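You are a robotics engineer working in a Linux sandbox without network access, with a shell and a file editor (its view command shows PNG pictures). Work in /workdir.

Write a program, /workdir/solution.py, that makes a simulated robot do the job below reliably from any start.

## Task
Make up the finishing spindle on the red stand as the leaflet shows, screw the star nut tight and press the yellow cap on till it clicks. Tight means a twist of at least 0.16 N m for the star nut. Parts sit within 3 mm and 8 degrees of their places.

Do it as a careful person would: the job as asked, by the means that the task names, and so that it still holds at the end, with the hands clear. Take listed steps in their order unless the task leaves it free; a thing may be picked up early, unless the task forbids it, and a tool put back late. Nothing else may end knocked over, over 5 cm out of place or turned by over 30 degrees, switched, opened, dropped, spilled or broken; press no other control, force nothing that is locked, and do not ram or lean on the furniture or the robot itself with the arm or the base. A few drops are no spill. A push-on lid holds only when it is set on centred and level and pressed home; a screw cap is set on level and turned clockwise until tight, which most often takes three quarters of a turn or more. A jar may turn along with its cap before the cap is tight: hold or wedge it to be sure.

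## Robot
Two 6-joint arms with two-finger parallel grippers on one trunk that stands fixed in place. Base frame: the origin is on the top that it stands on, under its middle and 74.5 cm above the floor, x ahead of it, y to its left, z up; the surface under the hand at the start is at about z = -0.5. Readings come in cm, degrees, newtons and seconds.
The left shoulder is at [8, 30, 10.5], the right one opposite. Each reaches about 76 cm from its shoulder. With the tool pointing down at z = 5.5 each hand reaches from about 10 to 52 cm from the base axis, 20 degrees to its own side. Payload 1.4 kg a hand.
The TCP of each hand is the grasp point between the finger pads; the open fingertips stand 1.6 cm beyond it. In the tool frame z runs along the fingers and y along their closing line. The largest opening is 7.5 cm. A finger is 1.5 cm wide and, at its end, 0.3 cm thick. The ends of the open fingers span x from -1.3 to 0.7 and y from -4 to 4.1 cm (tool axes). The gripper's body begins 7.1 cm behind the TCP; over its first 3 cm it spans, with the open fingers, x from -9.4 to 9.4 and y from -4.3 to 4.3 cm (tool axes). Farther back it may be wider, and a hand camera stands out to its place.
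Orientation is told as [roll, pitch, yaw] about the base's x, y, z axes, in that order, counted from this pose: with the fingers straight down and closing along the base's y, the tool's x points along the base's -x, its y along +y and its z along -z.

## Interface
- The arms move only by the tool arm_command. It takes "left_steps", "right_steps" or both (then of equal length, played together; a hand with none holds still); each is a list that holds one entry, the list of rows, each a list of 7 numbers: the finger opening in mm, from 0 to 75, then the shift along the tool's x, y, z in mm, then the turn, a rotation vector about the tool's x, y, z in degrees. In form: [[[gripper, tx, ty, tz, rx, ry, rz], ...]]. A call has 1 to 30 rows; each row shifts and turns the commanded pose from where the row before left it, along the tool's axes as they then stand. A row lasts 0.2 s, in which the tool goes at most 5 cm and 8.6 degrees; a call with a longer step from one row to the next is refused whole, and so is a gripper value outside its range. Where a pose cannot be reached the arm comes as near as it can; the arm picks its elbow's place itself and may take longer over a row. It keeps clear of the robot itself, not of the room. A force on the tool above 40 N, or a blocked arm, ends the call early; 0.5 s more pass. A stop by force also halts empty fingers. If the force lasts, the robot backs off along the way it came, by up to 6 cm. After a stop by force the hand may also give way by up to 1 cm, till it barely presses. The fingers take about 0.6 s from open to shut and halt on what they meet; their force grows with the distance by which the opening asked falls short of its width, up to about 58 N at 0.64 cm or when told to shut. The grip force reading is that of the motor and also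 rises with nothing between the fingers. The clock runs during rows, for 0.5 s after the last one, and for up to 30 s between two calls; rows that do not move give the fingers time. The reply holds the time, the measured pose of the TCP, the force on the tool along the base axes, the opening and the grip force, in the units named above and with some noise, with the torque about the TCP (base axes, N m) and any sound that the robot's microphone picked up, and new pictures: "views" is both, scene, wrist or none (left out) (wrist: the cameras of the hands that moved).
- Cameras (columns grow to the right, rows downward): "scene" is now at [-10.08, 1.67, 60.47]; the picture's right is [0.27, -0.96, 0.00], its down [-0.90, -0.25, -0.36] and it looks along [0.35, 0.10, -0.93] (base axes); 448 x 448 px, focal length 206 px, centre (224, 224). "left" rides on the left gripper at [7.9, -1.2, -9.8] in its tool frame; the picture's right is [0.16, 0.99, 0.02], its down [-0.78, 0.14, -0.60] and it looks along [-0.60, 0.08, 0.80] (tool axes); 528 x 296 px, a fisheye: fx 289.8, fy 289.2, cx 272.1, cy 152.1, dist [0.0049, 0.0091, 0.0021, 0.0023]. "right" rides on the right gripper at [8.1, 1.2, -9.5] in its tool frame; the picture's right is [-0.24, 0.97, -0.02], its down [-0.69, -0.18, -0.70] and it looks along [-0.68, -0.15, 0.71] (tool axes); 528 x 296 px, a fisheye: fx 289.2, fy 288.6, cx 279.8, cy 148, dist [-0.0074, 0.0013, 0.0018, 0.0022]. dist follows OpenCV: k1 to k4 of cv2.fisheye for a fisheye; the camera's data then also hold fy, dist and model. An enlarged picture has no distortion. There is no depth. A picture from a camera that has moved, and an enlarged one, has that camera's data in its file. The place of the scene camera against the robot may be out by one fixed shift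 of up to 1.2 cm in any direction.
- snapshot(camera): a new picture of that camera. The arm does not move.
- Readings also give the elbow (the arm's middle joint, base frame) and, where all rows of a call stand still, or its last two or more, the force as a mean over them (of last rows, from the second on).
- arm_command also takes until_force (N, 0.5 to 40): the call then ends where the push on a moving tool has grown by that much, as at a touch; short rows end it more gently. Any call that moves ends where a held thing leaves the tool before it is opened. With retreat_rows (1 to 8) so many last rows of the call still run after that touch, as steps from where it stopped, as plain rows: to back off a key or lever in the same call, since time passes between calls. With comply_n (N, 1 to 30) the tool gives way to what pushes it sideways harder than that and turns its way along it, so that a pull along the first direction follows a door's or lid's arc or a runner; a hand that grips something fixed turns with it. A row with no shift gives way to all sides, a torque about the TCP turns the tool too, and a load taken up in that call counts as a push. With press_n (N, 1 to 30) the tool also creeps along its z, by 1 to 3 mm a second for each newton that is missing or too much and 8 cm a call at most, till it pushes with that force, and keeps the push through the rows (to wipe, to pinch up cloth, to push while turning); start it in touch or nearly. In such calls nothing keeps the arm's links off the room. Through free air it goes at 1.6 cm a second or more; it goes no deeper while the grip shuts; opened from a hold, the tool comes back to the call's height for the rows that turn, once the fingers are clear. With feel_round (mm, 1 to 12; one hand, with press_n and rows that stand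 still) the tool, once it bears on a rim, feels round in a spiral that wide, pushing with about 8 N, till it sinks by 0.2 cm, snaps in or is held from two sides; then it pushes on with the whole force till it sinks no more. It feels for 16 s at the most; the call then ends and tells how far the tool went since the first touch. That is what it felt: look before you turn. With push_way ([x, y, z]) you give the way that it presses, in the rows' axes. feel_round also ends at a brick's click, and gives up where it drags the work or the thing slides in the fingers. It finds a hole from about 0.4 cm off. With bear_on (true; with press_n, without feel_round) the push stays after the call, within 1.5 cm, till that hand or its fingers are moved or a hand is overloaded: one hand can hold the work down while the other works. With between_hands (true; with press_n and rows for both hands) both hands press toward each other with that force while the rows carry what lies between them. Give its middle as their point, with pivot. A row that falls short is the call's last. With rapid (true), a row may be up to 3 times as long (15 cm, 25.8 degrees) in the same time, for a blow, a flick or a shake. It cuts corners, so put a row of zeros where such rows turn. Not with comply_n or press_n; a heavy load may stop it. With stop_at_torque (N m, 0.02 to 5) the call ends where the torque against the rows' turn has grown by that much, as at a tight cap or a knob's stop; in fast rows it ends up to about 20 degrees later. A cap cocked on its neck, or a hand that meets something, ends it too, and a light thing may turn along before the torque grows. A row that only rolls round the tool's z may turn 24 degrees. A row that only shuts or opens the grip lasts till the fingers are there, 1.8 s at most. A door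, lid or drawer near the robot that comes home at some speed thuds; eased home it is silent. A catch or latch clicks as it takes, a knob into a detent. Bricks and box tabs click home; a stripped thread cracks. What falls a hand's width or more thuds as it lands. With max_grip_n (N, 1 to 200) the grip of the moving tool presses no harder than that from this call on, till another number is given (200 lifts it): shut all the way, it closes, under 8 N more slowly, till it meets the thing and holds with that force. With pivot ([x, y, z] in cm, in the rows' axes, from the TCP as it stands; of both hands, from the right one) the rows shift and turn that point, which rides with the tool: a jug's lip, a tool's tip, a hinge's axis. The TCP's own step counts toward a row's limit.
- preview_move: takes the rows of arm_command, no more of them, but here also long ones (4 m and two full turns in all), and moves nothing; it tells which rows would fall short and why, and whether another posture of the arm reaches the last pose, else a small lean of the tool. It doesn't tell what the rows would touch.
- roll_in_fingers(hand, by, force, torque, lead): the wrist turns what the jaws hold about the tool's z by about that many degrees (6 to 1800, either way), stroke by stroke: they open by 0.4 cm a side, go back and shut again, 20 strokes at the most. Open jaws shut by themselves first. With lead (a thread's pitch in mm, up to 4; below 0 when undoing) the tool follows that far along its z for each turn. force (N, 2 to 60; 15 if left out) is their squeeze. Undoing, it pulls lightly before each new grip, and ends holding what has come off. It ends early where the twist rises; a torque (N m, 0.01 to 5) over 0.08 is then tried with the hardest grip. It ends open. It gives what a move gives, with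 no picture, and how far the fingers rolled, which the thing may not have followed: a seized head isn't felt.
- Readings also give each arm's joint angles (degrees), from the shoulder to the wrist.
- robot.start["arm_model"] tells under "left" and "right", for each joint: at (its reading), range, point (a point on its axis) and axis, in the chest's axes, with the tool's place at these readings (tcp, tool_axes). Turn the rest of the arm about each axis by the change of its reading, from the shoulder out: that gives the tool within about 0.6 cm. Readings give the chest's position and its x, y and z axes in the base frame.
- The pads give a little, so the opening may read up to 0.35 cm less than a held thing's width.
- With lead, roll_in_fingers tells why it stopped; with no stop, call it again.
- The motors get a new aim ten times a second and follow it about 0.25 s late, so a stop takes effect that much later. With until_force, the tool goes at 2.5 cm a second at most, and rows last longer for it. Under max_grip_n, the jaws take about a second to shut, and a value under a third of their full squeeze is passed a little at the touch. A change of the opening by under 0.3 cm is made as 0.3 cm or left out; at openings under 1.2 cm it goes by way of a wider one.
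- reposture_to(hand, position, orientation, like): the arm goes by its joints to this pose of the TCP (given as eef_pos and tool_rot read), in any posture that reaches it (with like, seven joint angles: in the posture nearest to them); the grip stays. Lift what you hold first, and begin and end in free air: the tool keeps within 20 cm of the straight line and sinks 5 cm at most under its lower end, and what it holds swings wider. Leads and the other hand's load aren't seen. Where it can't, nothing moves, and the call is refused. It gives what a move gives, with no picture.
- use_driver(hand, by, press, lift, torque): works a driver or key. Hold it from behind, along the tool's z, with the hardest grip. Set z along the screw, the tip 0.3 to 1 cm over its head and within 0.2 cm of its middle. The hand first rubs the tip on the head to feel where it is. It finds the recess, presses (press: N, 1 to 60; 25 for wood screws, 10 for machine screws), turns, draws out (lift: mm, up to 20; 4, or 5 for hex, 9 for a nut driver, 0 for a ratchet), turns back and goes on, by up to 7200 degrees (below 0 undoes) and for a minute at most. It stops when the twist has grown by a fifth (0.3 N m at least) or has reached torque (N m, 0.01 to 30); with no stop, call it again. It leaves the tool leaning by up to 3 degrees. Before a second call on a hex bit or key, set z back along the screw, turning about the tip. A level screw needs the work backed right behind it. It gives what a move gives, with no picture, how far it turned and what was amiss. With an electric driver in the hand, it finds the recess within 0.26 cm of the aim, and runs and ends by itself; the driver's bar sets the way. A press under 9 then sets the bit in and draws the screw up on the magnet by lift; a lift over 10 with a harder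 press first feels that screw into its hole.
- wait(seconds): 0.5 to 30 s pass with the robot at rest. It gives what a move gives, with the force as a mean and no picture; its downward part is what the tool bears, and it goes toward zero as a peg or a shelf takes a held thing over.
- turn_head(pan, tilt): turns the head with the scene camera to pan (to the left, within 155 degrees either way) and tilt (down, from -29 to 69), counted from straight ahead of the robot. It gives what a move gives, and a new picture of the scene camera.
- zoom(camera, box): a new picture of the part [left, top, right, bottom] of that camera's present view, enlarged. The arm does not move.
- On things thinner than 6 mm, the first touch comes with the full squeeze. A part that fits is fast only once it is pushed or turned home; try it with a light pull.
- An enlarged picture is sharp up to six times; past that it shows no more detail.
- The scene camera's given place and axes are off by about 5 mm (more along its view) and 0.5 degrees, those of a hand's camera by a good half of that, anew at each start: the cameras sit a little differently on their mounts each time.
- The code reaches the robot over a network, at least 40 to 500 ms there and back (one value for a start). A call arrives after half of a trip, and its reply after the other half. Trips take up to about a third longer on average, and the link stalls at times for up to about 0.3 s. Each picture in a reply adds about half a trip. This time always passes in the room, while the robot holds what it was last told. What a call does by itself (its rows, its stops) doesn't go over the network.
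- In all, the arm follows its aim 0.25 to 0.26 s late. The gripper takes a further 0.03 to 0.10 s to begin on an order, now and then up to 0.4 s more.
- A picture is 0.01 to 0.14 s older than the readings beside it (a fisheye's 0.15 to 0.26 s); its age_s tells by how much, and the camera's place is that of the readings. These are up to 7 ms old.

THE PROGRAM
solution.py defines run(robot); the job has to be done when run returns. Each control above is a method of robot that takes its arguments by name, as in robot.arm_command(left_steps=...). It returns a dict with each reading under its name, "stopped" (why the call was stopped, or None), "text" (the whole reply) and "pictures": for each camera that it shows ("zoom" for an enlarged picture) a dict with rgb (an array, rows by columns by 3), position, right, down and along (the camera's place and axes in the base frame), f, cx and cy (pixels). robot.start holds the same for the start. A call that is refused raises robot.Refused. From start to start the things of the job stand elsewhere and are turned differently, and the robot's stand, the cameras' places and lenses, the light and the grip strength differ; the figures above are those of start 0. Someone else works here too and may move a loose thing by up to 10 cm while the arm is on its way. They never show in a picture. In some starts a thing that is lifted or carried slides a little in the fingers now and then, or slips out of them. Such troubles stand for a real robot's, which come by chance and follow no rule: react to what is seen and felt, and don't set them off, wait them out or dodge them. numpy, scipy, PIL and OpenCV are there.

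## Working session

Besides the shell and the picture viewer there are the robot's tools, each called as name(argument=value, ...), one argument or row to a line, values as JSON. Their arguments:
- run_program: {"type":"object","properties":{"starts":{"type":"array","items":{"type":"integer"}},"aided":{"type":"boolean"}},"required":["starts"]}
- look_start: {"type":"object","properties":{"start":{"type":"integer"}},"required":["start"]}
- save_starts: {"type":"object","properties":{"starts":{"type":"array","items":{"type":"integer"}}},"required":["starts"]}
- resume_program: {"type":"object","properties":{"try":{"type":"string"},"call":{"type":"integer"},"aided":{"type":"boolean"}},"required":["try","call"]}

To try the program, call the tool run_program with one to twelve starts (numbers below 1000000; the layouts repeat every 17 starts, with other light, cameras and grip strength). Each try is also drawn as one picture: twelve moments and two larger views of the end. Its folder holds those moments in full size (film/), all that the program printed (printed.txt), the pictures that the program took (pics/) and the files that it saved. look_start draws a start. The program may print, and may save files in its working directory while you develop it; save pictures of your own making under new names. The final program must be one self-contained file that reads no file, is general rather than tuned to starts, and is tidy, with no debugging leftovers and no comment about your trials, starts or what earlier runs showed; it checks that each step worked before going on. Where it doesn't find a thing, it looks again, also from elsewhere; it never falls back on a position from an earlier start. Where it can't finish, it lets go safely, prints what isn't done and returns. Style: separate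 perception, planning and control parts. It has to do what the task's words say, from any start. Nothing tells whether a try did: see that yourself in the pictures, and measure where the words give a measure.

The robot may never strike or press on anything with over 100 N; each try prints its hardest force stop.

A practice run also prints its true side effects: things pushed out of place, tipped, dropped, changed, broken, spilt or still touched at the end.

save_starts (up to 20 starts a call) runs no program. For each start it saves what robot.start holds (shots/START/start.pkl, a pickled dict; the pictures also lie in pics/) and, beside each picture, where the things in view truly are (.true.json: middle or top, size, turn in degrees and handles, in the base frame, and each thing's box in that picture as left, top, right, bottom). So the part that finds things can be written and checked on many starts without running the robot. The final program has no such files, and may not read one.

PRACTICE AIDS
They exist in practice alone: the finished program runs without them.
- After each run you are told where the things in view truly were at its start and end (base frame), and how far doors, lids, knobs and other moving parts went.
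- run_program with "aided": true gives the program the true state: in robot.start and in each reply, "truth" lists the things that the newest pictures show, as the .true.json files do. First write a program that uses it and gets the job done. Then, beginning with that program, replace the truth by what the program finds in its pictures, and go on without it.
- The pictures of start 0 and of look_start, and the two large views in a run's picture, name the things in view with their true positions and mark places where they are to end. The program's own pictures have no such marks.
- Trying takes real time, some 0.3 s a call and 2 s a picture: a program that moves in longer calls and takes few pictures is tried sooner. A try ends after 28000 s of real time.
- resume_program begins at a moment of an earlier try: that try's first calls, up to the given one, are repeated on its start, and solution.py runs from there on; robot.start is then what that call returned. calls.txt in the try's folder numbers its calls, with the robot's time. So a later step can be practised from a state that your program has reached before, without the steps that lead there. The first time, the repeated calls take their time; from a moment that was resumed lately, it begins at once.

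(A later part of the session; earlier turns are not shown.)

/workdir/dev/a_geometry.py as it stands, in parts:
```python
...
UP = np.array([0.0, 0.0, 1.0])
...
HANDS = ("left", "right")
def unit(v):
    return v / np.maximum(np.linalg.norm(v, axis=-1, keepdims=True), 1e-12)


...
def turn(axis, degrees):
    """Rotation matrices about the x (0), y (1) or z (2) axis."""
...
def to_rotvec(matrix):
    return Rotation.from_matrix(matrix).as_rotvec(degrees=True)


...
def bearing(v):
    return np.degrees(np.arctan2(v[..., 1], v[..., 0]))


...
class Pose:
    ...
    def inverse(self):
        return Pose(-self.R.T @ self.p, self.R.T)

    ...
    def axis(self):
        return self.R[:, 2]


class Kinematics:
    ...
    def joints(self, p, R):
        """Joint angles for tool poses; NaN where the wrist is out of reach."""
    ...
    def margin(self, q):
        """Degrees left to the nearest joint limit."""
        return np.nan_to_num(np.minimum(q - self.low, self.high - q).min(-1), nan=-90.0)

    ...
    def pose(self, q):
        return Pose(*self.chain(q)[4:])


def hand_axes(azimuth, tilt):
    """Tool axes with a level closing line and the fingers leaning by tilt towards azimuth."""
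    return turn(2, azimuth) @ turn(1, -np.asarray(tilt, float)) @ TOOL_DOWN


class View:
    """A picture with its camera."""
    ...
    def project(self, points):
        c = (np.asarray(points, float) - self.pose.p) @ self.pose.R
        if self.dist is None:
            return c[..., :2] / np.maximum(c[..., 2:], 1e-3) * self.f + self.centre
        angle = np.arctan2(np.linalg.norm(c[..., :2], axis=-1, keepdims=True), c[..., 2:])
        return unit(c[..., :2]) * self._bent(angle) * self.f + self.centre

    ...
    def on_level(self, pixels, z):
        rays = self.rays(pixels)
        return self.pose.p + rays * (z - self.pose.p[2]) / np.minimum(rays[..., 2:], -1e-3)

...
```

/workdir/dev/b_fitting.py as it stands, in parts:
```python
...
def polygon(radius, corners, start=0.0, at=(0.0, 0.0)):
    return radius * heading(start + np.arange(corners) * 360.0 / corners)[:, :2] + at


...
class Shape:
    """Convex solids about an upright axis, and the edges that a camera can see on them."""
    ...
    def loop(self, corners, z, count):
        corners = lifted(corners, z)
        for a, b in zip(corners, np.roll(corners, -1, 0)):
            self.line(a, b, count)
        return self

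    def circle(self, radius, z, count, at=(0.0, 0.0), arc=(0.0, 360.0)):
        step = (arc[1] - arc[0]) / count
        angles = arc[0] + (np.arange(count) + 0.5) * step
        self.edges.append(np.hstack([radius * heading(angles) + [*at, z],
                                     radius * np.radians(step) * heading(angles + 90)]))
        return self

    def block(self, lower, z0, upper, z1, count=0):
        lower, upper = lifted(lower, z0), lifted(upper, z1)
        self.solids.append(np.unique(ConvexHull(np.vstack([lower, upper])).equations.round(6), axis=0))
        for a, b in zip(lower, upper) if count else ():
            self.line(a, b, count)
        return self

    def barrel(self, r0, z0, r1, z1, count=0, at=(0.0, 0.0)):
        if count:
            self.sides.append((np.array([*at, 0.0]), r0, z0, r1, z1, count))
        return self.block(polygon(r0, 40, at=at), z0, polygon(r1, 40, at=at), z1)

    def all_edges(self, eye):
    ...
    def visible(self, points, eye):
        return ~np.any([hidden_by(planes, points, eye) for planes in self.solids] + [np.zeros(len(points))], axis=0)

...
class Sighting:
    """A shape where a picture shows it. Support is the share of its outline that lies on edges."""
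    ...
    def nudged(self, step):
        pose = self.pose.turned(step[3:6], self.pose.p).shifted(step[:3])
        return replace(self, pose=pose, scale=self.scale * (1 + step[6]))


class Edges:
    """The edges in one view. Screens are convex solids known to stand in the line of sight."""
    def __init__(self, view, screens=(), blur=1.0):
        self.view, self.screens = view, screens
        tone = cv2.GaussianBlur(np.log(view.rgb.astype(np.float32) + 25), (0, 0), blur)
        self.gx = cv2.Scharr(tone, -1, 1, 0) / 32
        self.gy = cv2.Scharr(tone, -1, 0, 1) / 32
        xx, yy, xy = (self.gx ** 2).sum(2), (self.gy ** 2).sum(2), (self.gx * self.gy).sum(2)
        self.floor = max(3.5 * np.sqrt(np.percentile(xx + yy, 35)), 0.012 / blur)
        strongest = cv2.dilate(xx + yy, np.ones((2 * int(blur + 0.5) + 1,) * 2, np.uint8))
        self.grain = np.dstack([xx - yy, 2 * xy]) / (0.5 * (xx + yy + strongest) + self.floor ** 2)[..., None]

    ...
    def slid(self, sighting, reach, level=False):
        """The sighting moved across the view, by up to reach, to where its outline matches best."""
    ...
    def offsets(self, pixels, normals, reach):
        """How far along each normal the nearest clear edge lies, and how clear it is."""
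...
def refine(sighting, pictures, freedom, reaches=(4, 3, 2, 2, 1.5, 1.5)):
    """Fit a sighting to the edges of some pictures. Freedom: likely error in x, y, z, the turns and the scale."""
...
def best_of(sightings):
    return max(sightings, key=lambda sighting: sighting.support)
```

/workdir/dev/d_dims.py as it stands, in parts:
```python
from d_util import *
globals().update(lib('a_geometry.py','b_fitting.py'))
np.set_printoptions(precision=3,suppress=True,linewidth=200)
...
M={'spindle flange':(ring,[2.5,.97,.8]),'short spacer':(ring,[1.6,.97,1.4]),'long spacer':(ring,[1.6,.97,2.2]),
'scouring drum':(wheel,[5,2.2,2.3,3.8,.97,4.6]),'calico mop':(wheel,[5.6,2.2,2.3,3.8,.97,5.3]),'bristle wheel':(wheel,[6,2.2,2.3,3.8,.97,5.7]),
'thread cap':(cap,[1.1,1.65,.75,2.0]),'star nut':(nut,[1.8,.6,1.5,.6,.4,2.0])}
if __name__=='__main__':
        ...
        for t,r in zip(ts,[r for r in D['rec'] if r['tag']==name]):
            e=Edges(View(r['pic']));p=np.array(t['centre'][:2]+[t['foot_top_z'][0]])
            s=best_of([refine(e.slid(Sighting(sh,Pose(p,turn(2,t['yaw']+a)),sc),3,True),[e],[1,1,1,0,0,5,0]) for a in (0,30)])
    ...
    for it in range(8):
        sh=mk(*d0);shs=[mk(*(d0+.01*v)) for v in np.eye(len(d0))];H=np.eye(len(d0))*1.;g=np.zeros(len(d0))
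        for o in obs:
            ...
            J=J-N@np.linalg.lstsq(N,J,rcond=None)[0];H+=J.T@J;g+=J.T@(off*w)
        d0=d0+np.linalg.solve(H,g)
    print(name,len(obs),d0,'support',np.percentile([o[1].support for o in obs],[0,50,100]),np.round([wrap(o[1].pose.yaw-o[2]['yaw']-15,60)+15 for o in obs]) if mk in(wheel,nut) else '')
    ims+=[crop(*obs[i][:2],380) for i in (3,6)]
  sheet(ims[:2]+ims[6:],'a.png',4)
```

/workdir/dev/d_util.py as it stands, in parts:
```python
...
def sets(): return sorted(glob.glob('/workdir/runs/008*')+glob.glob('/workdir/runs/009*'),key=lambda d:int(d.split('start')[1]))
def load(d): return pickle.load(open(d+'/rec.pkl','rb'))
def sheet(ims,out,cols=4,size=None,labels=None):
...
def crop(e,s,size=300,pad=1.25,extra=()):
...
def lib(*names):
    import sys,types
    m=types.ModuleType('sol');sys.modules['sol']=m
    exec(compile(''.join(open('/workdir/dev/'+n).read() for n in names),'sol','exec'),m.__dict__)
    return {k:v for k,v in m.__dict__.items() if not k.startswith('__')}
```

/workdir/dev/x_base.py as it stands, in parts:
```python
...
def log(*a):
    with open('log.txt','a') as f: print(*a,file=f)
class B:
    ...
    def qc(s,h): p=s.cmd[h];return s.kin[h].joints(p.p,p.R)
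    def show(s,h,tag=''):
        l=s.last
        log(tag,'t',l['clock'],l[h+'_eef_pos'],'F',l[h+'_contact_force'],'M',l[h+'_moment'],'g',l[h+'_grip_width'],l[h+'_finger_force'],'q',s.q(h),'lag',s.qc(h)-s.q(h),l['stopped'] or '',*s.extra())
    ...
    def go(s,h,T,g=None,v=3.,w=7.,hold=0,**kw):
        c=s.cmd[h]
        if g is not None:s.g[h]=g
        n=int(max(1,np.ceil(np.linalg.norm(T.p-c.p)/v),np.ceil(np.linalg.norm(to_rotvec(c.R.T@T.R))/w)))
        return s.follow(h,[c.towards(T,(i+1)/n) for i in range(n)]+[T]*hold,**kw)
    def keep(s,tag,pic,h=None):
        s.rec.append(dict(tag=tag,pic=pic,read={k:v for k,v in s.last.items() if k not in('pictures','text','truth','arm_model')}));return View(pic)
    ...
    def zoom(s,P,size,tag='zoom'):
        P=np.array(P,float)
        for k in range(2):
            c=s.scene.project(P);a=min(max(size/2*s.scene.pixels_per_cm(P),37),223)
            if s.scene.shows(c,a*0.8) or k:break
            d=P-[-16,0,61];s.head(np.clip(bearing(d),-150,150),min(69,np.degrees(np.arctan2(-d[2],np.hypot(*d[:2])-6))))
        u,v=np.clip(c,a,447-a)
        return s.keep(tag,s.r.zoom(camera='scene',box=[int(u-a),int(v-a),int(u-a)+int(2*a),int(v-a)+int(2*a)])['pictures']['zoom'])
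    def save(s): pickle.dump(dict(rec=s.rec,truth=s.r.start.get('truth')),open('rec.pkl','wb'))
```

View /workdir/pics/a.png

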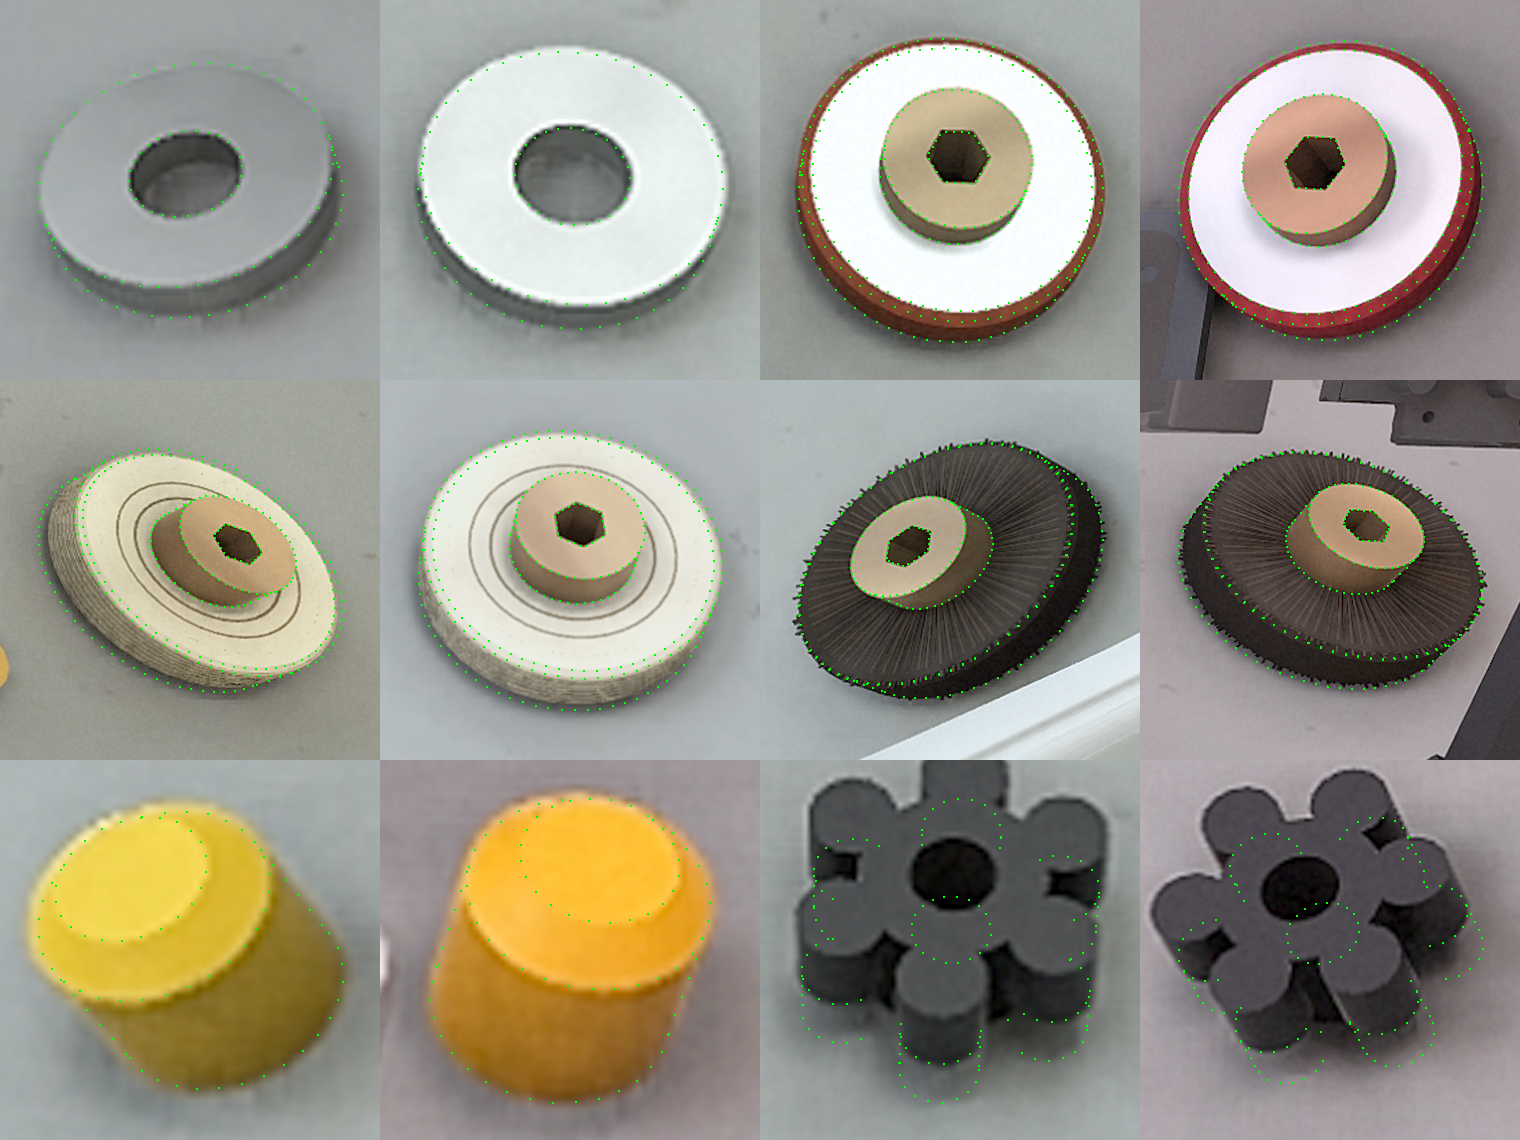

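```bash
cd /workdir/dev; python - <<'E'
s=open('b_fitting.py').read()
s=s.replace("""        tone = cv2.GaussianBlur(np.log(view.rgb.astype(np.float32) + 25), (0, 0), blur)
        self.gx = cv2.Scharr(tone, -1, 1, 0) / 32
        self.gy = cv2.Scharr(tone, -1, 0, 1) / 32
""","""        tone = cv2.GaussianBlur(view.rgb.astype(np.float32), (0, 0), blur)
        level = 32 * (cv2.GaussianBlur(tone, (0, 0), 7) + 25)
        self.gx, self.gy = cv2.Scharr(tone, -1, 1, 0) / level, cv2.Scharr(tone, -1, 0, 1) / level
""")
open('b_fitting.py','w').write(s)
s=open('d_dims.py').read()
s=s.replace("H=np.eye(len(d0))*1.;","H=np.diag(np.where(np.isin(d0,[3.8,2.0]),1e9,1.));").replace("d0=d0+np.linalg.solve(H,g)","d0=(d0+np.linalg.solve(H,g)).round(4)").replace("[1.8,.6,1.5,.6,.4,2.0]","[1.8,.6,1.3,.6,.7,2.0]").replace("ims[:2]+ims[6:]","ims[-2:]")
open('d_dims.py','w').write(s)
E
python d_dims.py | cut -c1-110
cat > d_stand.py <<'E'
from d_util import *
globals().update(lib('a_geometry.py','b_fitting.py'))
np.set_printoptions(precision=3,suppress=True,linewidth=200)
def mk(a,h,a2,h2,bo,br,bh,c0,c1,ch,kr,kh,hr,hz,tr,tz,ez,er,top):
    s=Shape().block(polygon(a*2**.5,4,45),0,polygon(a*2**.5,4,45),h).loop(polygon(a*2**.5,4,45),0,16).loop(polygon(a*2**.5,4,45),h,16)
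    s.block(polygon(a*2**.5,4,45),h,polygon(a2*2**.5,4,45),h2).loop(polygon(a2*2**.5,4,45),h2,16)
    for at in polygon(bo*2**.5,4,45):
        p=polygon(br,6,30,at);s.block(p,h2,p,bh).loop(p,bh,2).loop(p,h2,2)
    s.barrel(c0,h2,c1,ch).circle(c0,h2,32).circle(c1,ch,32).barrel(kr,ch,kr,kh).circle(kr,ch,32).circle(kr,kh,32)
    s.block(polygon(hr,6,30),kh,polygon(hr,6,30),hz,24).loop(polygon(hr,6,30),hz,3).block(polygon(hr,6,30),hz,polygon(tr*1.1,6,30),tz,2)
    s.barrel(tr,tz,tr,ez,10).circle(tr,ez,16).barrel(tr,ez,er,top).circle(er,top,24).circle(tr,tz,16)
    return s
d0=np.array([6,.6,5.8,.8,4.6,.68,1.3,3.8,2.4,1.6,1.65,2.0,.92,17.2,.56,17.9,21.7,.45,21.9])
sh=mk(*d0);obs=[]
for d in sets():
    D=load(d);S={t['name']:t['size'][0] for t in D['truth']};sc=(S['bristle wheel']+S['calico mop']+S['scouring drum'])/33.2
    z=[t for t in D['truth'] if t['name']=='star nut'][0]['foot_top_z'][0]
    P=np.array([float(x) for x in [l for l in open(d+'/log.txt') if l.startswith('stand')][0].split('[')[1].split(']')[0].split()]);P[2]=z
    es=[Edges(View(r['pic'])) for r in D['rec'] if r['tag'] in('stand','tip')]
    s=best_of([es[0].slid(Sighting(sh,Pose(P,turn(2,a+(90 if int(d.split('start')[1])%17==0 else 0))),sc),3,True) for a in range(-30,31,3)])
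    obs.append([es,refine(s,es,[1,1,1,1,1,5,0],(8,6,4,3,2)),z,d])
for it in range(10):
    sh=mk(*d0);shs=[mk(*(d0+.01*v)) for v in np.eye(len(d0))];H=np.eye(len(d0))*10.;g=np.zeros(len(d0))
    for o in obs:
        es,s,z,_=o;s=replace(s,shape=sh);s=replace(s,pose=Pose(es[0].view.on_level(es[0].view.project(s.pose.p),z),turn(2,s.pose.yaw)));s0=s
        fr=np.array([1,1,.6,.4,.4,5]);s=refine(s,es,[*fr,0],(8,5,3,2));o[1]=s
        Js=[];Ns=[];rs=[]
        for e in es:
            eye=s.pose.inverse()(e.view.pose.p)/s.scale;E=sh.all_edges(eye);vis=sh.visible(E[:,:3],eye)
            px=e.view.project(s.pose(E[vis,:3]*s.scale));n=unit((e.view.project(s.pose((E[vis,:3]+E[vis,3:]*.01)*s.scale))-px)[:,::-1]*[1,-1])
            off,cl=e.offsets(px,n,[8,6,5,4,3,3,2,2,2,2][it]);w=cl/np.sqrt(1+(off/(3 if it<3 else 1))**2)
            Js.append(np.stack([((e.view.project(s.pose(x.all_edges(eye)[vis,:3]*s.scale))-px)*n).sum(1)/.01 for x in shs],1)*w[:,None])
            Ns.append(np.stack([((e.view.project(s.nudged(.01*v).pose(E[vis,:3]*s.scale))-px)*n).sum(1)/.01 for v in np.eye(7)[:6]],1)*w[:,None]);rs.append(off*w)
        dev=np.r_[s.pose.p-s0.pose.p,to_rotvec(s.pose.R@s0.pose.R.T)]
        J=np.vstack(Js+[np.zeros((6,len(d0)))]);N=np.vstack(Ns+[np.diag(1/fr)]);r=np.concatenate(rs+[-dev/fr])
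        Q=np.eye(len(N))-N@np.linalg.pinv(N);J=Q@J;H+=J.T@J;g+=J.T@r
    d0=d0+np.linalg.solve(H,g)
print(dict(zip('a,h,a2,h2,bo,br,bh,c0,c1,ch,kr,kh,hr,hz,tr,tz,ez,er,top'.split(','),d0.round(3).tolist())))
for es,s,z,d in obs: print(d[-8:],s.pose.p-z*UP,np.degrees(s.pose.axis[:2]),round(s.pose.yaw,1),round(s.scale,3),round(s.support,2))
sheet([crop(obs[i][0][0],obs[i][1],750,1.05) for i in (6,14)],'b.png',2)
E
python d_stand.py
```

```text
spindle flange 40 [2.584 0.995 0.825] support [0.498 0.845 0.887] 
short spacer 20 [1.687 0.995 1.391] support [0.85  0.886 0.912] 
long spacer 19 [1.683 0.994 2.174] support [0.847 0.896 0.915] 
scouring drum 20 [4.927 2.158 2.37  3.8   1.01  4.586] support [0.36  0.65  0.822] [30. 30. 30. 29. 30. 30. 30
calico mop 16 [5.597 2.136 2.381 3.8   1.004 5.286] support [0.453 0.609 0.677] [30. 31. -2. 30. 30. 30. 30. 3
bristle wheel 19 [5.911 2.031 2.38  3.8   1.003 5.882] support [0.385 0.591 0.706] [31. -3. 30. 18. 29. 30. 13
thread cap 19 [1.076 1.571 0.689 2.   ] support [0.807 0.844 0.906] 
star nut 20 [1.719 0.635 1.3   0.601 0.705 2.   ] support [0.705 0.738 0.775] [ 1. -0.  0.  0. -0.  0. -1.  1.
{'a': 6.286, 'h': 1.325, 'a2': 6.252, 'h2': 1.161, 'bo': 4.998, 'br': 0.697, 'bh': 1.492, 'c0': 3.956, 'c1': 2.6, 'ch': 2.229, 'kr': 1.805, 'kh': 2.247, 'hr': 1.101, 'hz': 17.427, 'tr': 0.552, 'tz': 17.552, 'ez': 21.841, 'er': 0.525, 'top': 21.848}
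8_start0 [31.175 13.414  0.747] [1.024 0.166] 96.0 0.943 0.45
8_start1 [24.316 -3.862 -0.418] [ 1.583 -0.206] -5.7 0.973 0.41
8_start2 [ 25.856 -20.701  -0.13 ] [ 0.762 -0.711] 3.8 0.991 0.52
8_start3 [25.71  10.989  0.197] [-0.099  0.074] -6.7 0.943 0.58
8_start4 [ 24.918 -19.027  -0.54 ] [ 1.233 -0.791] -2.6 0.976 0.52
8_start5 [ 25.701 -12.611  -0.258] [ 1.842 -0.83 ] 4.5 0.928 0.61
8_start6 [ 23.305 -10.643  -0.403] [ 0.547 -0.352] 4.7 0.991 0.51
8_start7 [28.055 12.362 -0.289] [ 0.45  -0.284] -4.9 0.961 0.55
8_start8 [26.566 -7.554 -0.333] [ 0.479 -0.525] -3.5 0.982 0.42
8_start9 [26.749 -3.233 -0.417] [ 0.514 -0.342] 3.9 0.967 0.43
_start11 [25.108 -4.164 -0.617] [ 1.431 -0.128] -5.7 0.991 0.43
_start12 [26.554 -3.549 -0.303] [ 0.206 -0.323] 2.5 0.925 0.46
_start13 [ 20.534 -17.021  -0.325] [ 1.311 -0.744] -0.1 0.976 0.59
_start14 [ 25.618 -11.229  -0.242] [ 1.426 -0.788] -1.1 0.925 0.47
_start15 [25.108 -3.483  0.014] [ 0.857 -0.417] 5.6 0.991 0.42
_start16 [ 29.045 -18.982  -0.462] [ 0.824 -0.518] 1.6 0.928 0.57
tart1002 [ 27.925 -20.911  -0.353] [ 0.075 -0.369] 1.1 0.928 0.6
tart1003 [29.773 12.206  0.449] [1.06  0.729] 95.5 0.943 0.48
tart5006 [25.702 -7.972 -0.171] [ 0.754 -0.226] -3.5 0.982 0.45
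rt123456 [ 25.967 -19.946  -0.791] [ 0.637 -0.448] 3.8 0.991 0.61
```

View /workdir/pics/b.png

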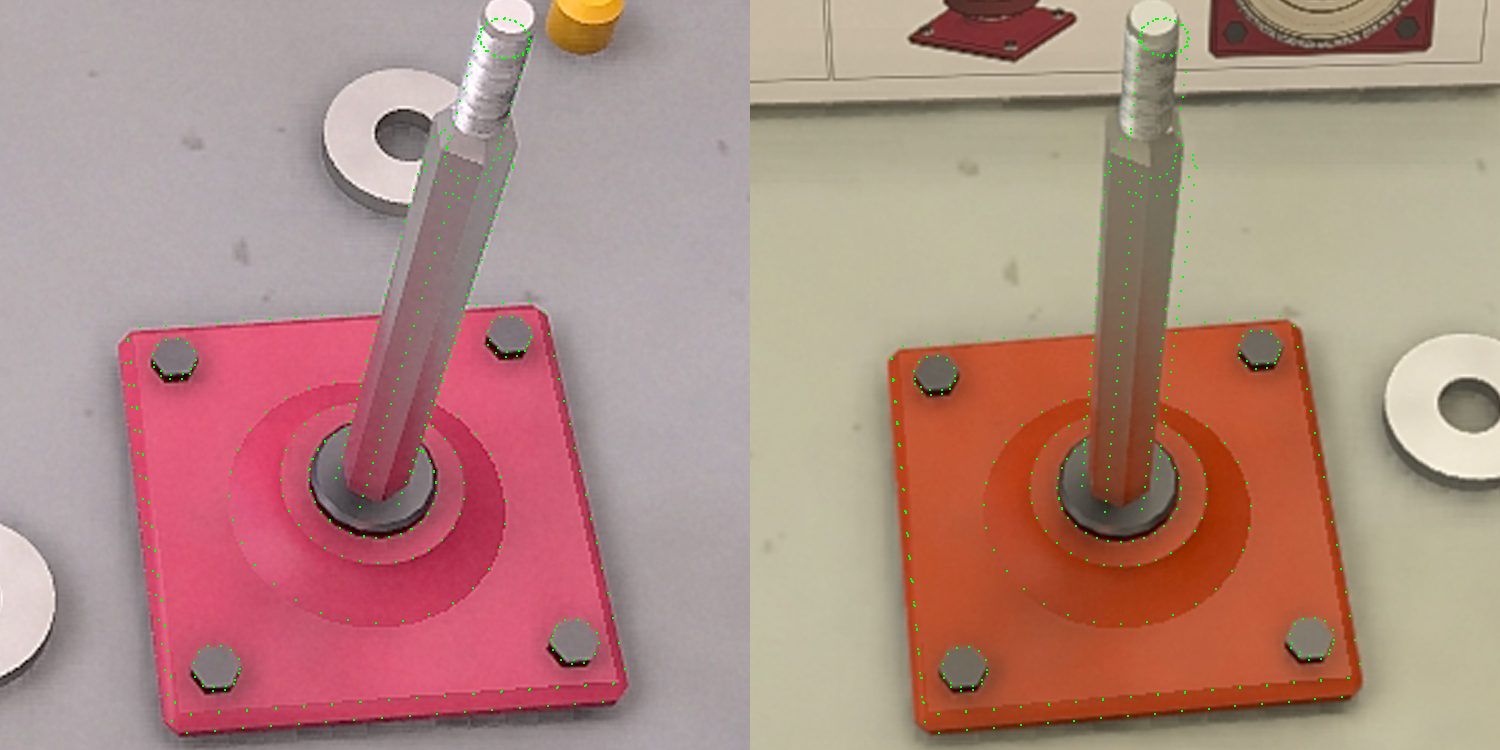

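```bash
cd /workdir/dev; python - <<'E'
s=open('d_stand.py').read()
s=s.replace("[6,.6,5.8,.8,4.6,.68,1.3,3.8,2.4,1.6,1.65,2.0,.92,17.2,.56,17.9,21.7,.45,21.9]","[6.5,.7,6.2,1.0,5,.69,1.5,4,2.6,1.8,1.8,2.3,.92,18.1,.58,18.9,22.4,.48,22.6]")
s=s.replace("loop(polygon(a*2**.5,4,45),0,16)","loop(polygon(a*2**.5,4,45),0.3,16)").replace("H=np.eye(len(d0))*10.;","H=np.eye(len(d0))*10.;H[3,3]=1e9;").replace("[8,6,5,4,3,3,2,2,2,2]","[4,4,3,3,2,2,2,2,2,2]").replace("(8,5,3,2)","(8,6,5,4,3,3,2,2)").replace("750,1.05","600,1.05")
s=s.replace("for es,s,z,d in obs: print","for es,s,z,d in obs[::2]: print")
open('d_stand.py','w').write(s)
E
python d_stand.py
```

```text
{'a': 6.485, 'h': 0.536, 'a2': 6.109, 'h2': 1.0, 'bo': 4.973, 'br': 0.7, 'bh': 1.442, 'c0': 3.956, 'c1': 2.589, 'ch': 2.215, 'kr': 1.799, 'kh': 2.239, 'hr': 1.083, 'hz': 18.86, 'tr': 0.517, 'tz': 19.2, 'ez': 22.852, 'er': 0.49, 'top': 22.85}
8_start0 [31.757 13.656  0.094] [-0.595 -0.38 ] 95.8 0.943 0.61
8_start2 [ 25.483 -20.471   0.715] [-0.085 -0.271] 3.9 0.991 0.62
8_start4 [ 25.013 -19.082  -0.487] [ 0.154 -0.171] -2.6 0.976 0.68
8_start6 [ 23.197 -10.596  -0.029] [-0.206 -0.08 ] 4.5 0.991 0.66
8_start8 [26.276 -7.473  0.324] [0.028 0.105] -3.8 0.982 0.6
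_start11 [25.379 -4.201 -0.865] [0.004 0.142] -5.8 0.991 0.62
_start13 [ 20.509 -16.989  -0.037] [-0.745  0.415] -0.3 0.976 0.71
_start15 [25.089 -3.483  0.244] [-0.221  0.258] 5.0 0.991 0.59
tart1002 [ 27.619 -20.729   0.318] [-0.56  -0.034] 1.2 0.928 0.7
tart5006 [25.574 -7.927  0.247] [-0.149  0.024] -3.7 0.982 0.62
```

View /workdir/pics/b.png

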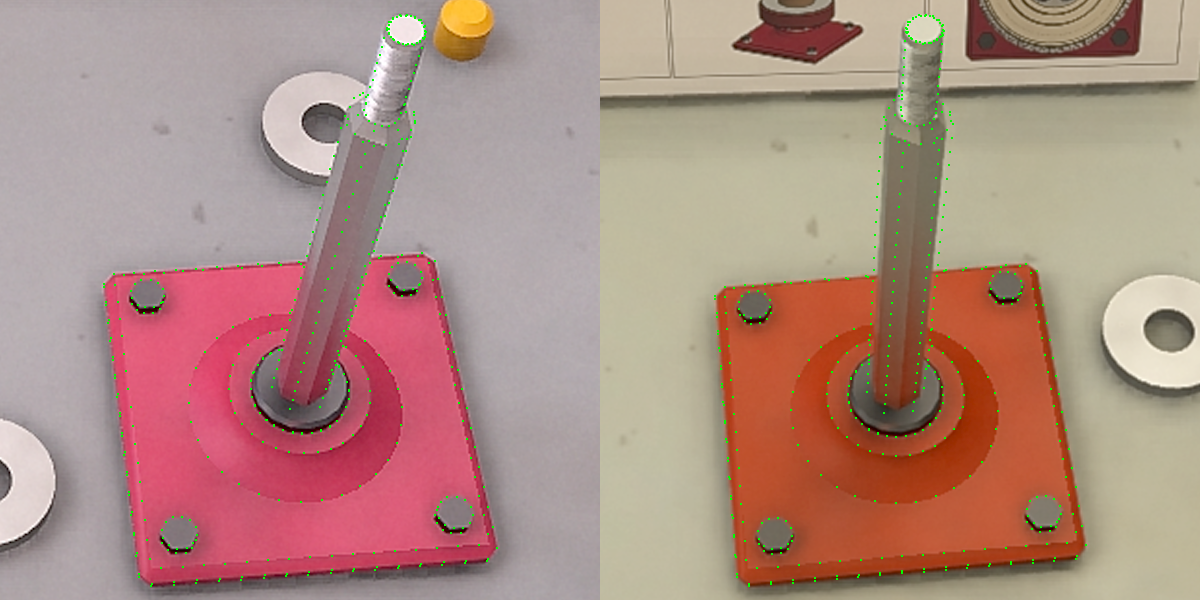

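```bash
cd /workdir/dev; python - <<'E'
s=open('d_stand.py').read()
s=s.replace("[6.5,.7,6.2,1.0,5,.69,1.5,4,2.6,1.8,1.8,2.3,.92,18.1,.58,18.9,22.4,.48,22.6]","[6.5,.6,6.1,1.0,5,.7,1.45,4,2.6,2.2,1.8,2.6,.92,18.6,.58,19.3,22.7,.48,22.85]")
s=s.replace("polygon(hr,6,30)","polygon(hr,6)").replace("polygon(tr*1.1,6,30)","polygon(tr*1.1,6)")
open('d_stand.py','w').write(s)
E
python d_stand.py | head -4; cd ..
cat dev/a_geometry.py dev/x_base.py - > solution.py <<'E'
def run(robot):
    b=B(robot);tr=robot.start['truth'];z0=tr[0]['foot_top_z'][0]
    b.keep('start',robot.start['pictures']['scene'])
    cam={h:b.pose(h).inverse()@View(robot.start['pictures'][h]).pose for h in HANDS}
    def wz(h,P,size,tag):
        v=View(robot.start['pictures'][h]);v.pose=b.pose(h)@cam[h]
        c=v.project(P);a=min(max(size/2*v.f[0]/np.linalg.norm(P-v.pose.p),40),147);u,w=np.clip(c,a,v.size-1-a)
        return b.keep(tag,robot.zoom(camera=h,box=[int(u-a),int(w-a),int(u-a)+int(2*a),int(w-a)+int(2*a)])['pictures']['zoom'])
    h='left'
    for n in ('short spacer','star nut','long spacer'):
        t=[t for t in tr if t['name']==n][0];P=np.array(t['centre'])
        R=hand_axes(bearing(P-b.kin[h].base),28)
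        b.go(h,Pose(P+UP*5,R),hold=1,views='wrist');b.keep('full '+n,b.last['pictures'][h]);wz(h,P,8,n)
    b.go(h,Pose(np.array([30,28,20.]),hand_axes(0,30)))
    h='right'
    for n in ('calico mop','thread cap'):
        t=[t for t in tr if t['name']==n][0];P=np.array(t['centre'])
        R=hand_axes(bearing(P-b.kin[h].base),28)
        b.go(h,Pose(P+UP*7,R),hold=1,views='wrist');b.keep('full '+n,b.last['pictures'][h]);wz(h,P,t['size'][0]+4,n)
    b.go(h,Pose(np.array([36,-28,28.]),hand_axes(0,40)))
    tip=np.array([23.2,-10.6,21.85])
    for az,tilt,dz in ((49,35,5),(49,30,3),(10,35,3.5),(90,35,3.5)):
        b.go(h,Pose(tip+UP*dz,hand_axes(az,tilt)),hold=1,views='wrist');b.keep('full tip',b.last['pictures'][h]);b.show(h);wz(h,tip-2.5*UP,8,'wtip');b.zoom(tip+UP*3,24,'stip')
    b.save()
E
```

```text
{'a': 6.484, 'h': 0.538, 'a2': 6.108, 'h2': 1.0, 'bo': 4.973, 'br': 0.7, 'bh': 1.443, 'c0': 3.956, 'c1': 2.587, 'ch': 2.197, 'kr': 1.783, 'kh': 2.635, 'hr': 0.976, 'hz': 18.848, 'tr': 0.506, 'tz': 19.211, 'ez': 22.849, 'er': 0.488, 'top': 22.847}
8_start0 [31.744 13.652  0.112] [-0.648 -0.261] 95.7 0.943 0.73
8_start2 [ 25.48  -20.474   0.713] [-0.102 -0.33 ] 4.0 0.991 0.68
8_start4 [ 25.022 -19.086  -0.504] [ 0.2   -0.114] -2.6 0.976 0.73
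```

run_program(
  starts=[6],
  aided=true,
)

```text
start 6: the program ran to its end; ended at 26 s after 24 calls; force stops 0; side effects: none; picture: runs/010_start6/film.png
truly, at the start (base frame, cm): spindle flange middle [21.7, -0.1, -0.4], turned 127.0 degrees; scouring drum middle [11.0, 15.1, 1.1], turned -63.0 degrees; short spacer middle [32.7, 30.9, -0.1], turned -92.0 degrees; bristle wheel middle [43.6, -54.9, 1.1], turned 56.0 degrees; long spacer middle [30.1, 12.2, 0.3], turned 30.0 degrees; calico mop middle [48.4, -33.1, 1.1], turned 177.0 degrees; spindle flange middle [37.7, -13.8, -0.4], turned 129.0 degrees; star nut middle [29.7, 21.7, 0.2], turned 102.0 degrees; thread cap middle [42.6, -19.9, 0.2], turned -67.0 degrees; spindle leaflet middle [56.1, -4.6, 11.5], turned -91.0 degrees; sandal footbed middle [21.0, 62.7, 2.0], turned -16.0 degrees; burnishing wax tin middle [68.2, -61.1, 2.0], turned -153.0 degrees; sole cement tin middle [79.3, 48.4, 4.6], turned 80.0 degrees
truly, at the end (base frame, cm): spindle flange middle [21.7, -0.1, -0.4], turned 127.0 degrees; scouring drum middle [11.0, 15.1, 1.1], turned -63.0 degrees; short spacer middle [32.7, 30.9, -0.1], turned -92.0 degrees; bristle wheel middle [43.6, -54.9, 1.1], turned 56.0 degrees; long spacer middle [30.1, 12.2, 0.3], turned 30.0 degrees; calico mop middle [48.4, -33.1, 1.1], turned 177.0 degrees; spindle flange middle [37.7, -13.8, -0.4], turned 129.0 degrees; star nut middle [29.7, 21.7, 0.2], turned 102.0 degrees; thread cap middle [42.6, -19.9, 0.2], turned -67.0 degrees; spindle leaflet middle [56.1, -4.6, 11.5], turned -91.0 degrees; sandal footbed middle [21.0, 62.7, 2.0], turned -16.0 degrees
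```

```bash
cd /workdir/dev; python - <<'E'
from d_util import *
D=load(sorted(glob.glob('/workdir/runs/*'))[-1])
ims=[r['pic']['rgb'] for r in D['rec'] if r['tag'] in('star nut','short spacer','calico mop','thread cap')]+[r['pic']['rgb'] for r in D['rec'] if r['tag']=='wtip']+[r['pic']['rgb'] for r in D['rec'] if r['tag']=='stip'][1:]
f=[r['pic']['rgb'] for r in D['rec'] if r['tag'] in('full star nut','full tip')]
sheet(ims+[np.vstack(f[:3:2])[:528]],'a.png',4,size=420)
print([(r['tag'],r['pic']['f'],r['pic']['cx'],r['pic']['cy']) for r in D['rec'] if r['tag'] in('star nut','calico mop','wtip')])
E
```

```text
[('star nut', 843.6, 204.3, 552.9), ('calico mop', 495.6, 252.1, 315.2), ('wtip', 942.2, 193.6, 570.1), ('wtip', 898.1, 191.1, 545.5), ('wtip', 891.8, 221.3, 538.8), ('wtip', 889.1, 206.5, 538.8)]
```

View /workdir/pics/a.png

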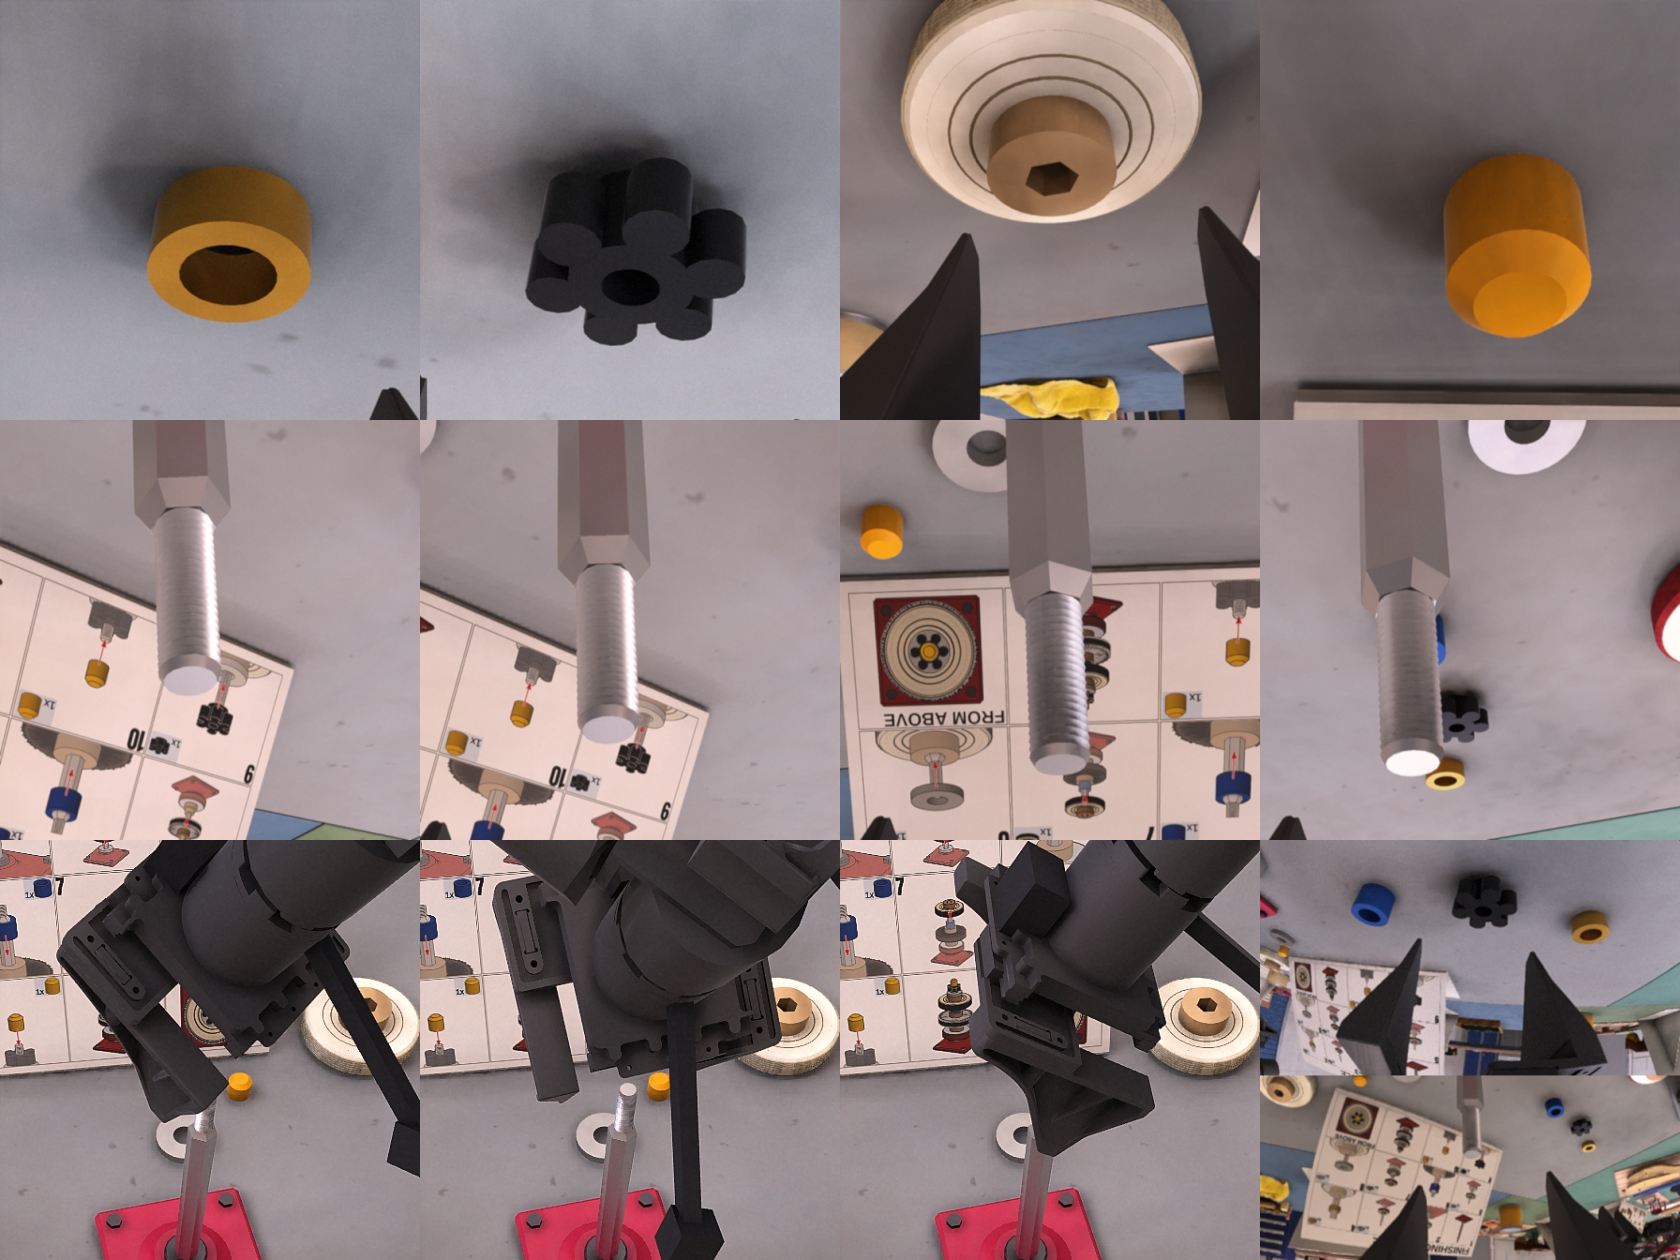

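```bash
cd /workdir
cat dev/a_geometry.py dev/x_base.py - > solution.py <<'E'
def run(robot):
    b=B(robot);tr=robot.start['truth']
    b.keep('start',robot.start['pictures']['scene'])
    cam={h:b.pose(h).inverse()@View(robot.start['pictures'][h]).pose for h in HANDS}
    def wz(h,P,size,tag):
        v=View(robot.start['pictures'][h]);v.pose=b.pose(h)@cam[h]
        c=v.project(P);a=min(max(size/2*v.f[0]/np.linalg.norm(P-v.pose.p),40),147);u,w=np.clip(c,a,v.size-1-a)
        box=[int(u-a),int(w-a),int(u-a)+int(2*a),int(w-a)+int(2*a)]
        b.keep(tag,robot.zoom(camera=h,box=box)['pictures']['zoom']);b.rec[-1].update(qc=b.qc(h),box=box)
    tip=np.array([25.1,-3.5,21.85]);rng=np.random.default_rng(1)
    for h in HANDS:
        y=b.kin[h].base[1];az0=bearing(tip-b.kin[h].base)
        b.go(h,Pose(np.array([34,y,22.]),hand_axes(0,25)))
        b.go(h,Pose(np.array([36,y*.8,28.]),hand_axes(0,40)))
        def look(p,az,tilt,tag):
            T=Pose(tip+turn(2,az)@p,hand_axes(az,tilt))
            if b.kin[h].margin(b.kin[h].joints(T.p,T.R))<3:return
            b.go(h,T,hold=1);wz(h,tip-2.5*UP,8.5,h+' '+tag)
        for dy in (0,4,8,4,0,-4,-8,-4,0): look([0,dy,5],az0,37,'side')
        for dx in (-4,0,3,0): look([dx,0,5],az0,37,'fore')
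        for i in range(26): look([rng.uniform(-4,1),rng.uniform(-5,5),rng.uniform(3.5,5.5)],az0+rng.uniform(-55,55),rng.uniform(28,50),'rand')
        look([0,0,5],az0,37,'last')
        for g in (75,45,20,0):
            b.go(h,b.cmd[h],g=g,hold=3);wz(h,b.pose(h).p,12,h+' fingers')
        b.go(h,Pose(np.array([36,y*.8,28.]),hand_axes(0,40)),g=75)
        b.go(h,Pose(np.array([24,y,30.]),hand_axes(0,45)))
    b.save()
E
```

```text
(no output)
```

run_program(
  starts=[15,32,49],
  aided=true,
)

```text
start 15: the program ran to its end; ended at 206 s after 172 calls; force stops 0; side effects: none; picture: runs/011_start15/film.png
truly, at the start (base frame, cm): spindle flange middle [32.9, -20.4, -0.4], turned -158.0 degrees; scouring drum middle [18.7, -28.4, 1.1], turned -153.0 degrees; short spacer middle [44.2, -39.9, -0.1], turned 153.0 degrees; bristle wheel middle [25.2, 30.8, 1.1], turned -58.0 degrees; long spacer middle [1.5, 15.8, 0.3], turned -165.0 degrees; calico mop middle [27.5, -52.0, 1.1], turned 90.0 degrees; spindle flange middle [29.2, -13.2, -0.4], turned -9.0 degrees; star nut middle [33.0, 51.9, 0.2], turned -150.0 degrees; thread cap middle [34.2, 22.0, 0.2], turned -20.0 degrees; spindle leaflet middle [51.3, 7.0, 13.3], turned -88.0 degrees; burnishing wax tin middle [66.4, -43.3, 2.1], turned 133.0 degrees
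truly, at the end (base frame, cm): spindle flange middle [32.9, -20.4, -0.4], turned -158.0 degrees; scouring drum middle [18.7, -28.4, 1.1], turned -153.0 degrees; short spacer middle [44.2, -39.9, -0.1], turned 153.0 degrees; bristle wheel middle [25.2, 30.8, 1.1], turned -58.0 degrees; long spacer middle [1.5, 15.8, 0.3], turned -165.0 degrees; calico mop middle [27.5, -52.0, 1.1], turned 90.0 degrees; spindle flange middle [29.2, -13.2, -0.4], turned -9.0 degrees; star nut middle [33.0, 51.9, 0.2], turned -150.0 degrees; thread cap middle [34.2, 22.0, 0.2], turned -20.0 degrees; spindle leaflet middle [51.3, 7.0, 13.3], turned -88.0 degrees

start 32: the program ran to its end; ended at 171 s after 172 calls; force stops 0; side effects: none; picture: runs/011_start32/film.png
truly, at the start (base frame, cm): spindle flange middle [32.9, -20.4, -0.4], turned -158.0 degrees; scouring drum middle [18.7, -28.4, 1.1], turned -153.0 degrees; short spacer middle [44.2, -39.9, -0.1], turned 153.0 degrees; bristle wheel middle [25.2, 30.8, 1.1], turned -58.0 degrees; long spacer middle [1.5, 15.8, 0.3], turned -165.0 degrees; calico mop middle [27.5, -52.0, 1.1], turned 90.0 degrees; spindle flange middle [29.2, -13.2, -0.4], turned -9.0 degrees; star nut middle [33.0, 51.9, 0.2], turned -150.0 degrees; thread cap middle [34.2, 22.0, 0.2], turned -20.0 degrees; spindle leaflet middle [51.3, 7.0, 13.3], turned -88.0 degrees; burnishing wax tin middle [66.4, -43.3, 2.1], turned 133.0 degrees
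truly, at the end (base frame, cm): spindle flange middle [32.9, -20.4, -0.4], turned -158.0 degrees; scouring drum middle [18.7, -28.4, 1.1], turned -153.0 degrees; short spacer middle [44.2, -39.9, -0.1], turned 153.0 degrees; bristle wheel middle [25.2, 30.8, 1.1], turned -58.0 degrees; long spacer middle [1.5, 15.8, 0.3], turned -165.0 degrees; calico mop middle [27.5, -52.0, 1.1], turned 90.0 degrees; spindle flange middle [29.2, -13.2, -0.4], turned -9.0 degrees; star nut middle [33.0, 51.9, 0.2], turned -150.0 degrees; thread cap middle [34.2, 22.0, 0.2], turned -20.0 degrees; spindle leaflet middle [51.3, 7.0, 13.3], turned -88.0 degrees

start 49: the program ran to its end; ended at 180 s after 172 calls; force stops 0; side effects: none; picture: runs/011_start49/film.png
truly, at the start (base frame, cm): spindle flange middle [32.9, -20.4, -0.4], turned -158.0 degrees; scouring drum middle [18.7, -28.4, 1.1], turned -153.0 degrees; short spacer middle [44.2, -39.9, -0.1], turned 153.0 degrees; bristle wheel middle [25.2, 30.8, 1.1], turned -58.0 degrees; long spacer middle [1.5, 15.8, 0.3], turned -165.0 degrees; calico mop middle [27.5, -52.0, 1.1], turned 90.0 degrees; spindle flange middle [29.2, -13.2, -0.4], turned -9.0 degrees; star nut middle [33.0, 51.9, 0.2], turned -150.0 degrees; thread cap middle [34.2, 22.0, 0.2], turned -20.0 degrees; spindle leaflet middle [51.3, 7.0, 13.3], turned -88.0 degrees; burnishing wax tin middle [66.4, -43.3, 2.1], turned 133.0 degrees
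truly, at the end (base frame, cm): spindle flange middle [32.9, -20.4, -0.4], turned -158.0 degrees; scouring drum middle [18.7, -28.4, 1.1], turned -153.0 degrees; short spacer middle [44.2, -39.9, -0.1], turned 153.0 degrees; bristle wheel middle [25.2, 30.8, 1.1], turned -58.0 degrees; long spacer middle [1.5, 15.8, 0.3], turned -165.0 degrees; calico mop middle [27.5, -52.0, 1.1], turned 90.0 degrees; spindle flange middle [29.2, -13.2, -0.4], turned -9.0 degrees; star nut middle [33.0, 51.9, 0.2], turned -150.0 degrees; thread cap middle [34.2, 22.0, 0.2], turned -20.0 degrees; spindle leaflet middle [51.3, 7.0, 13.3], turned -88.0 degrees
```

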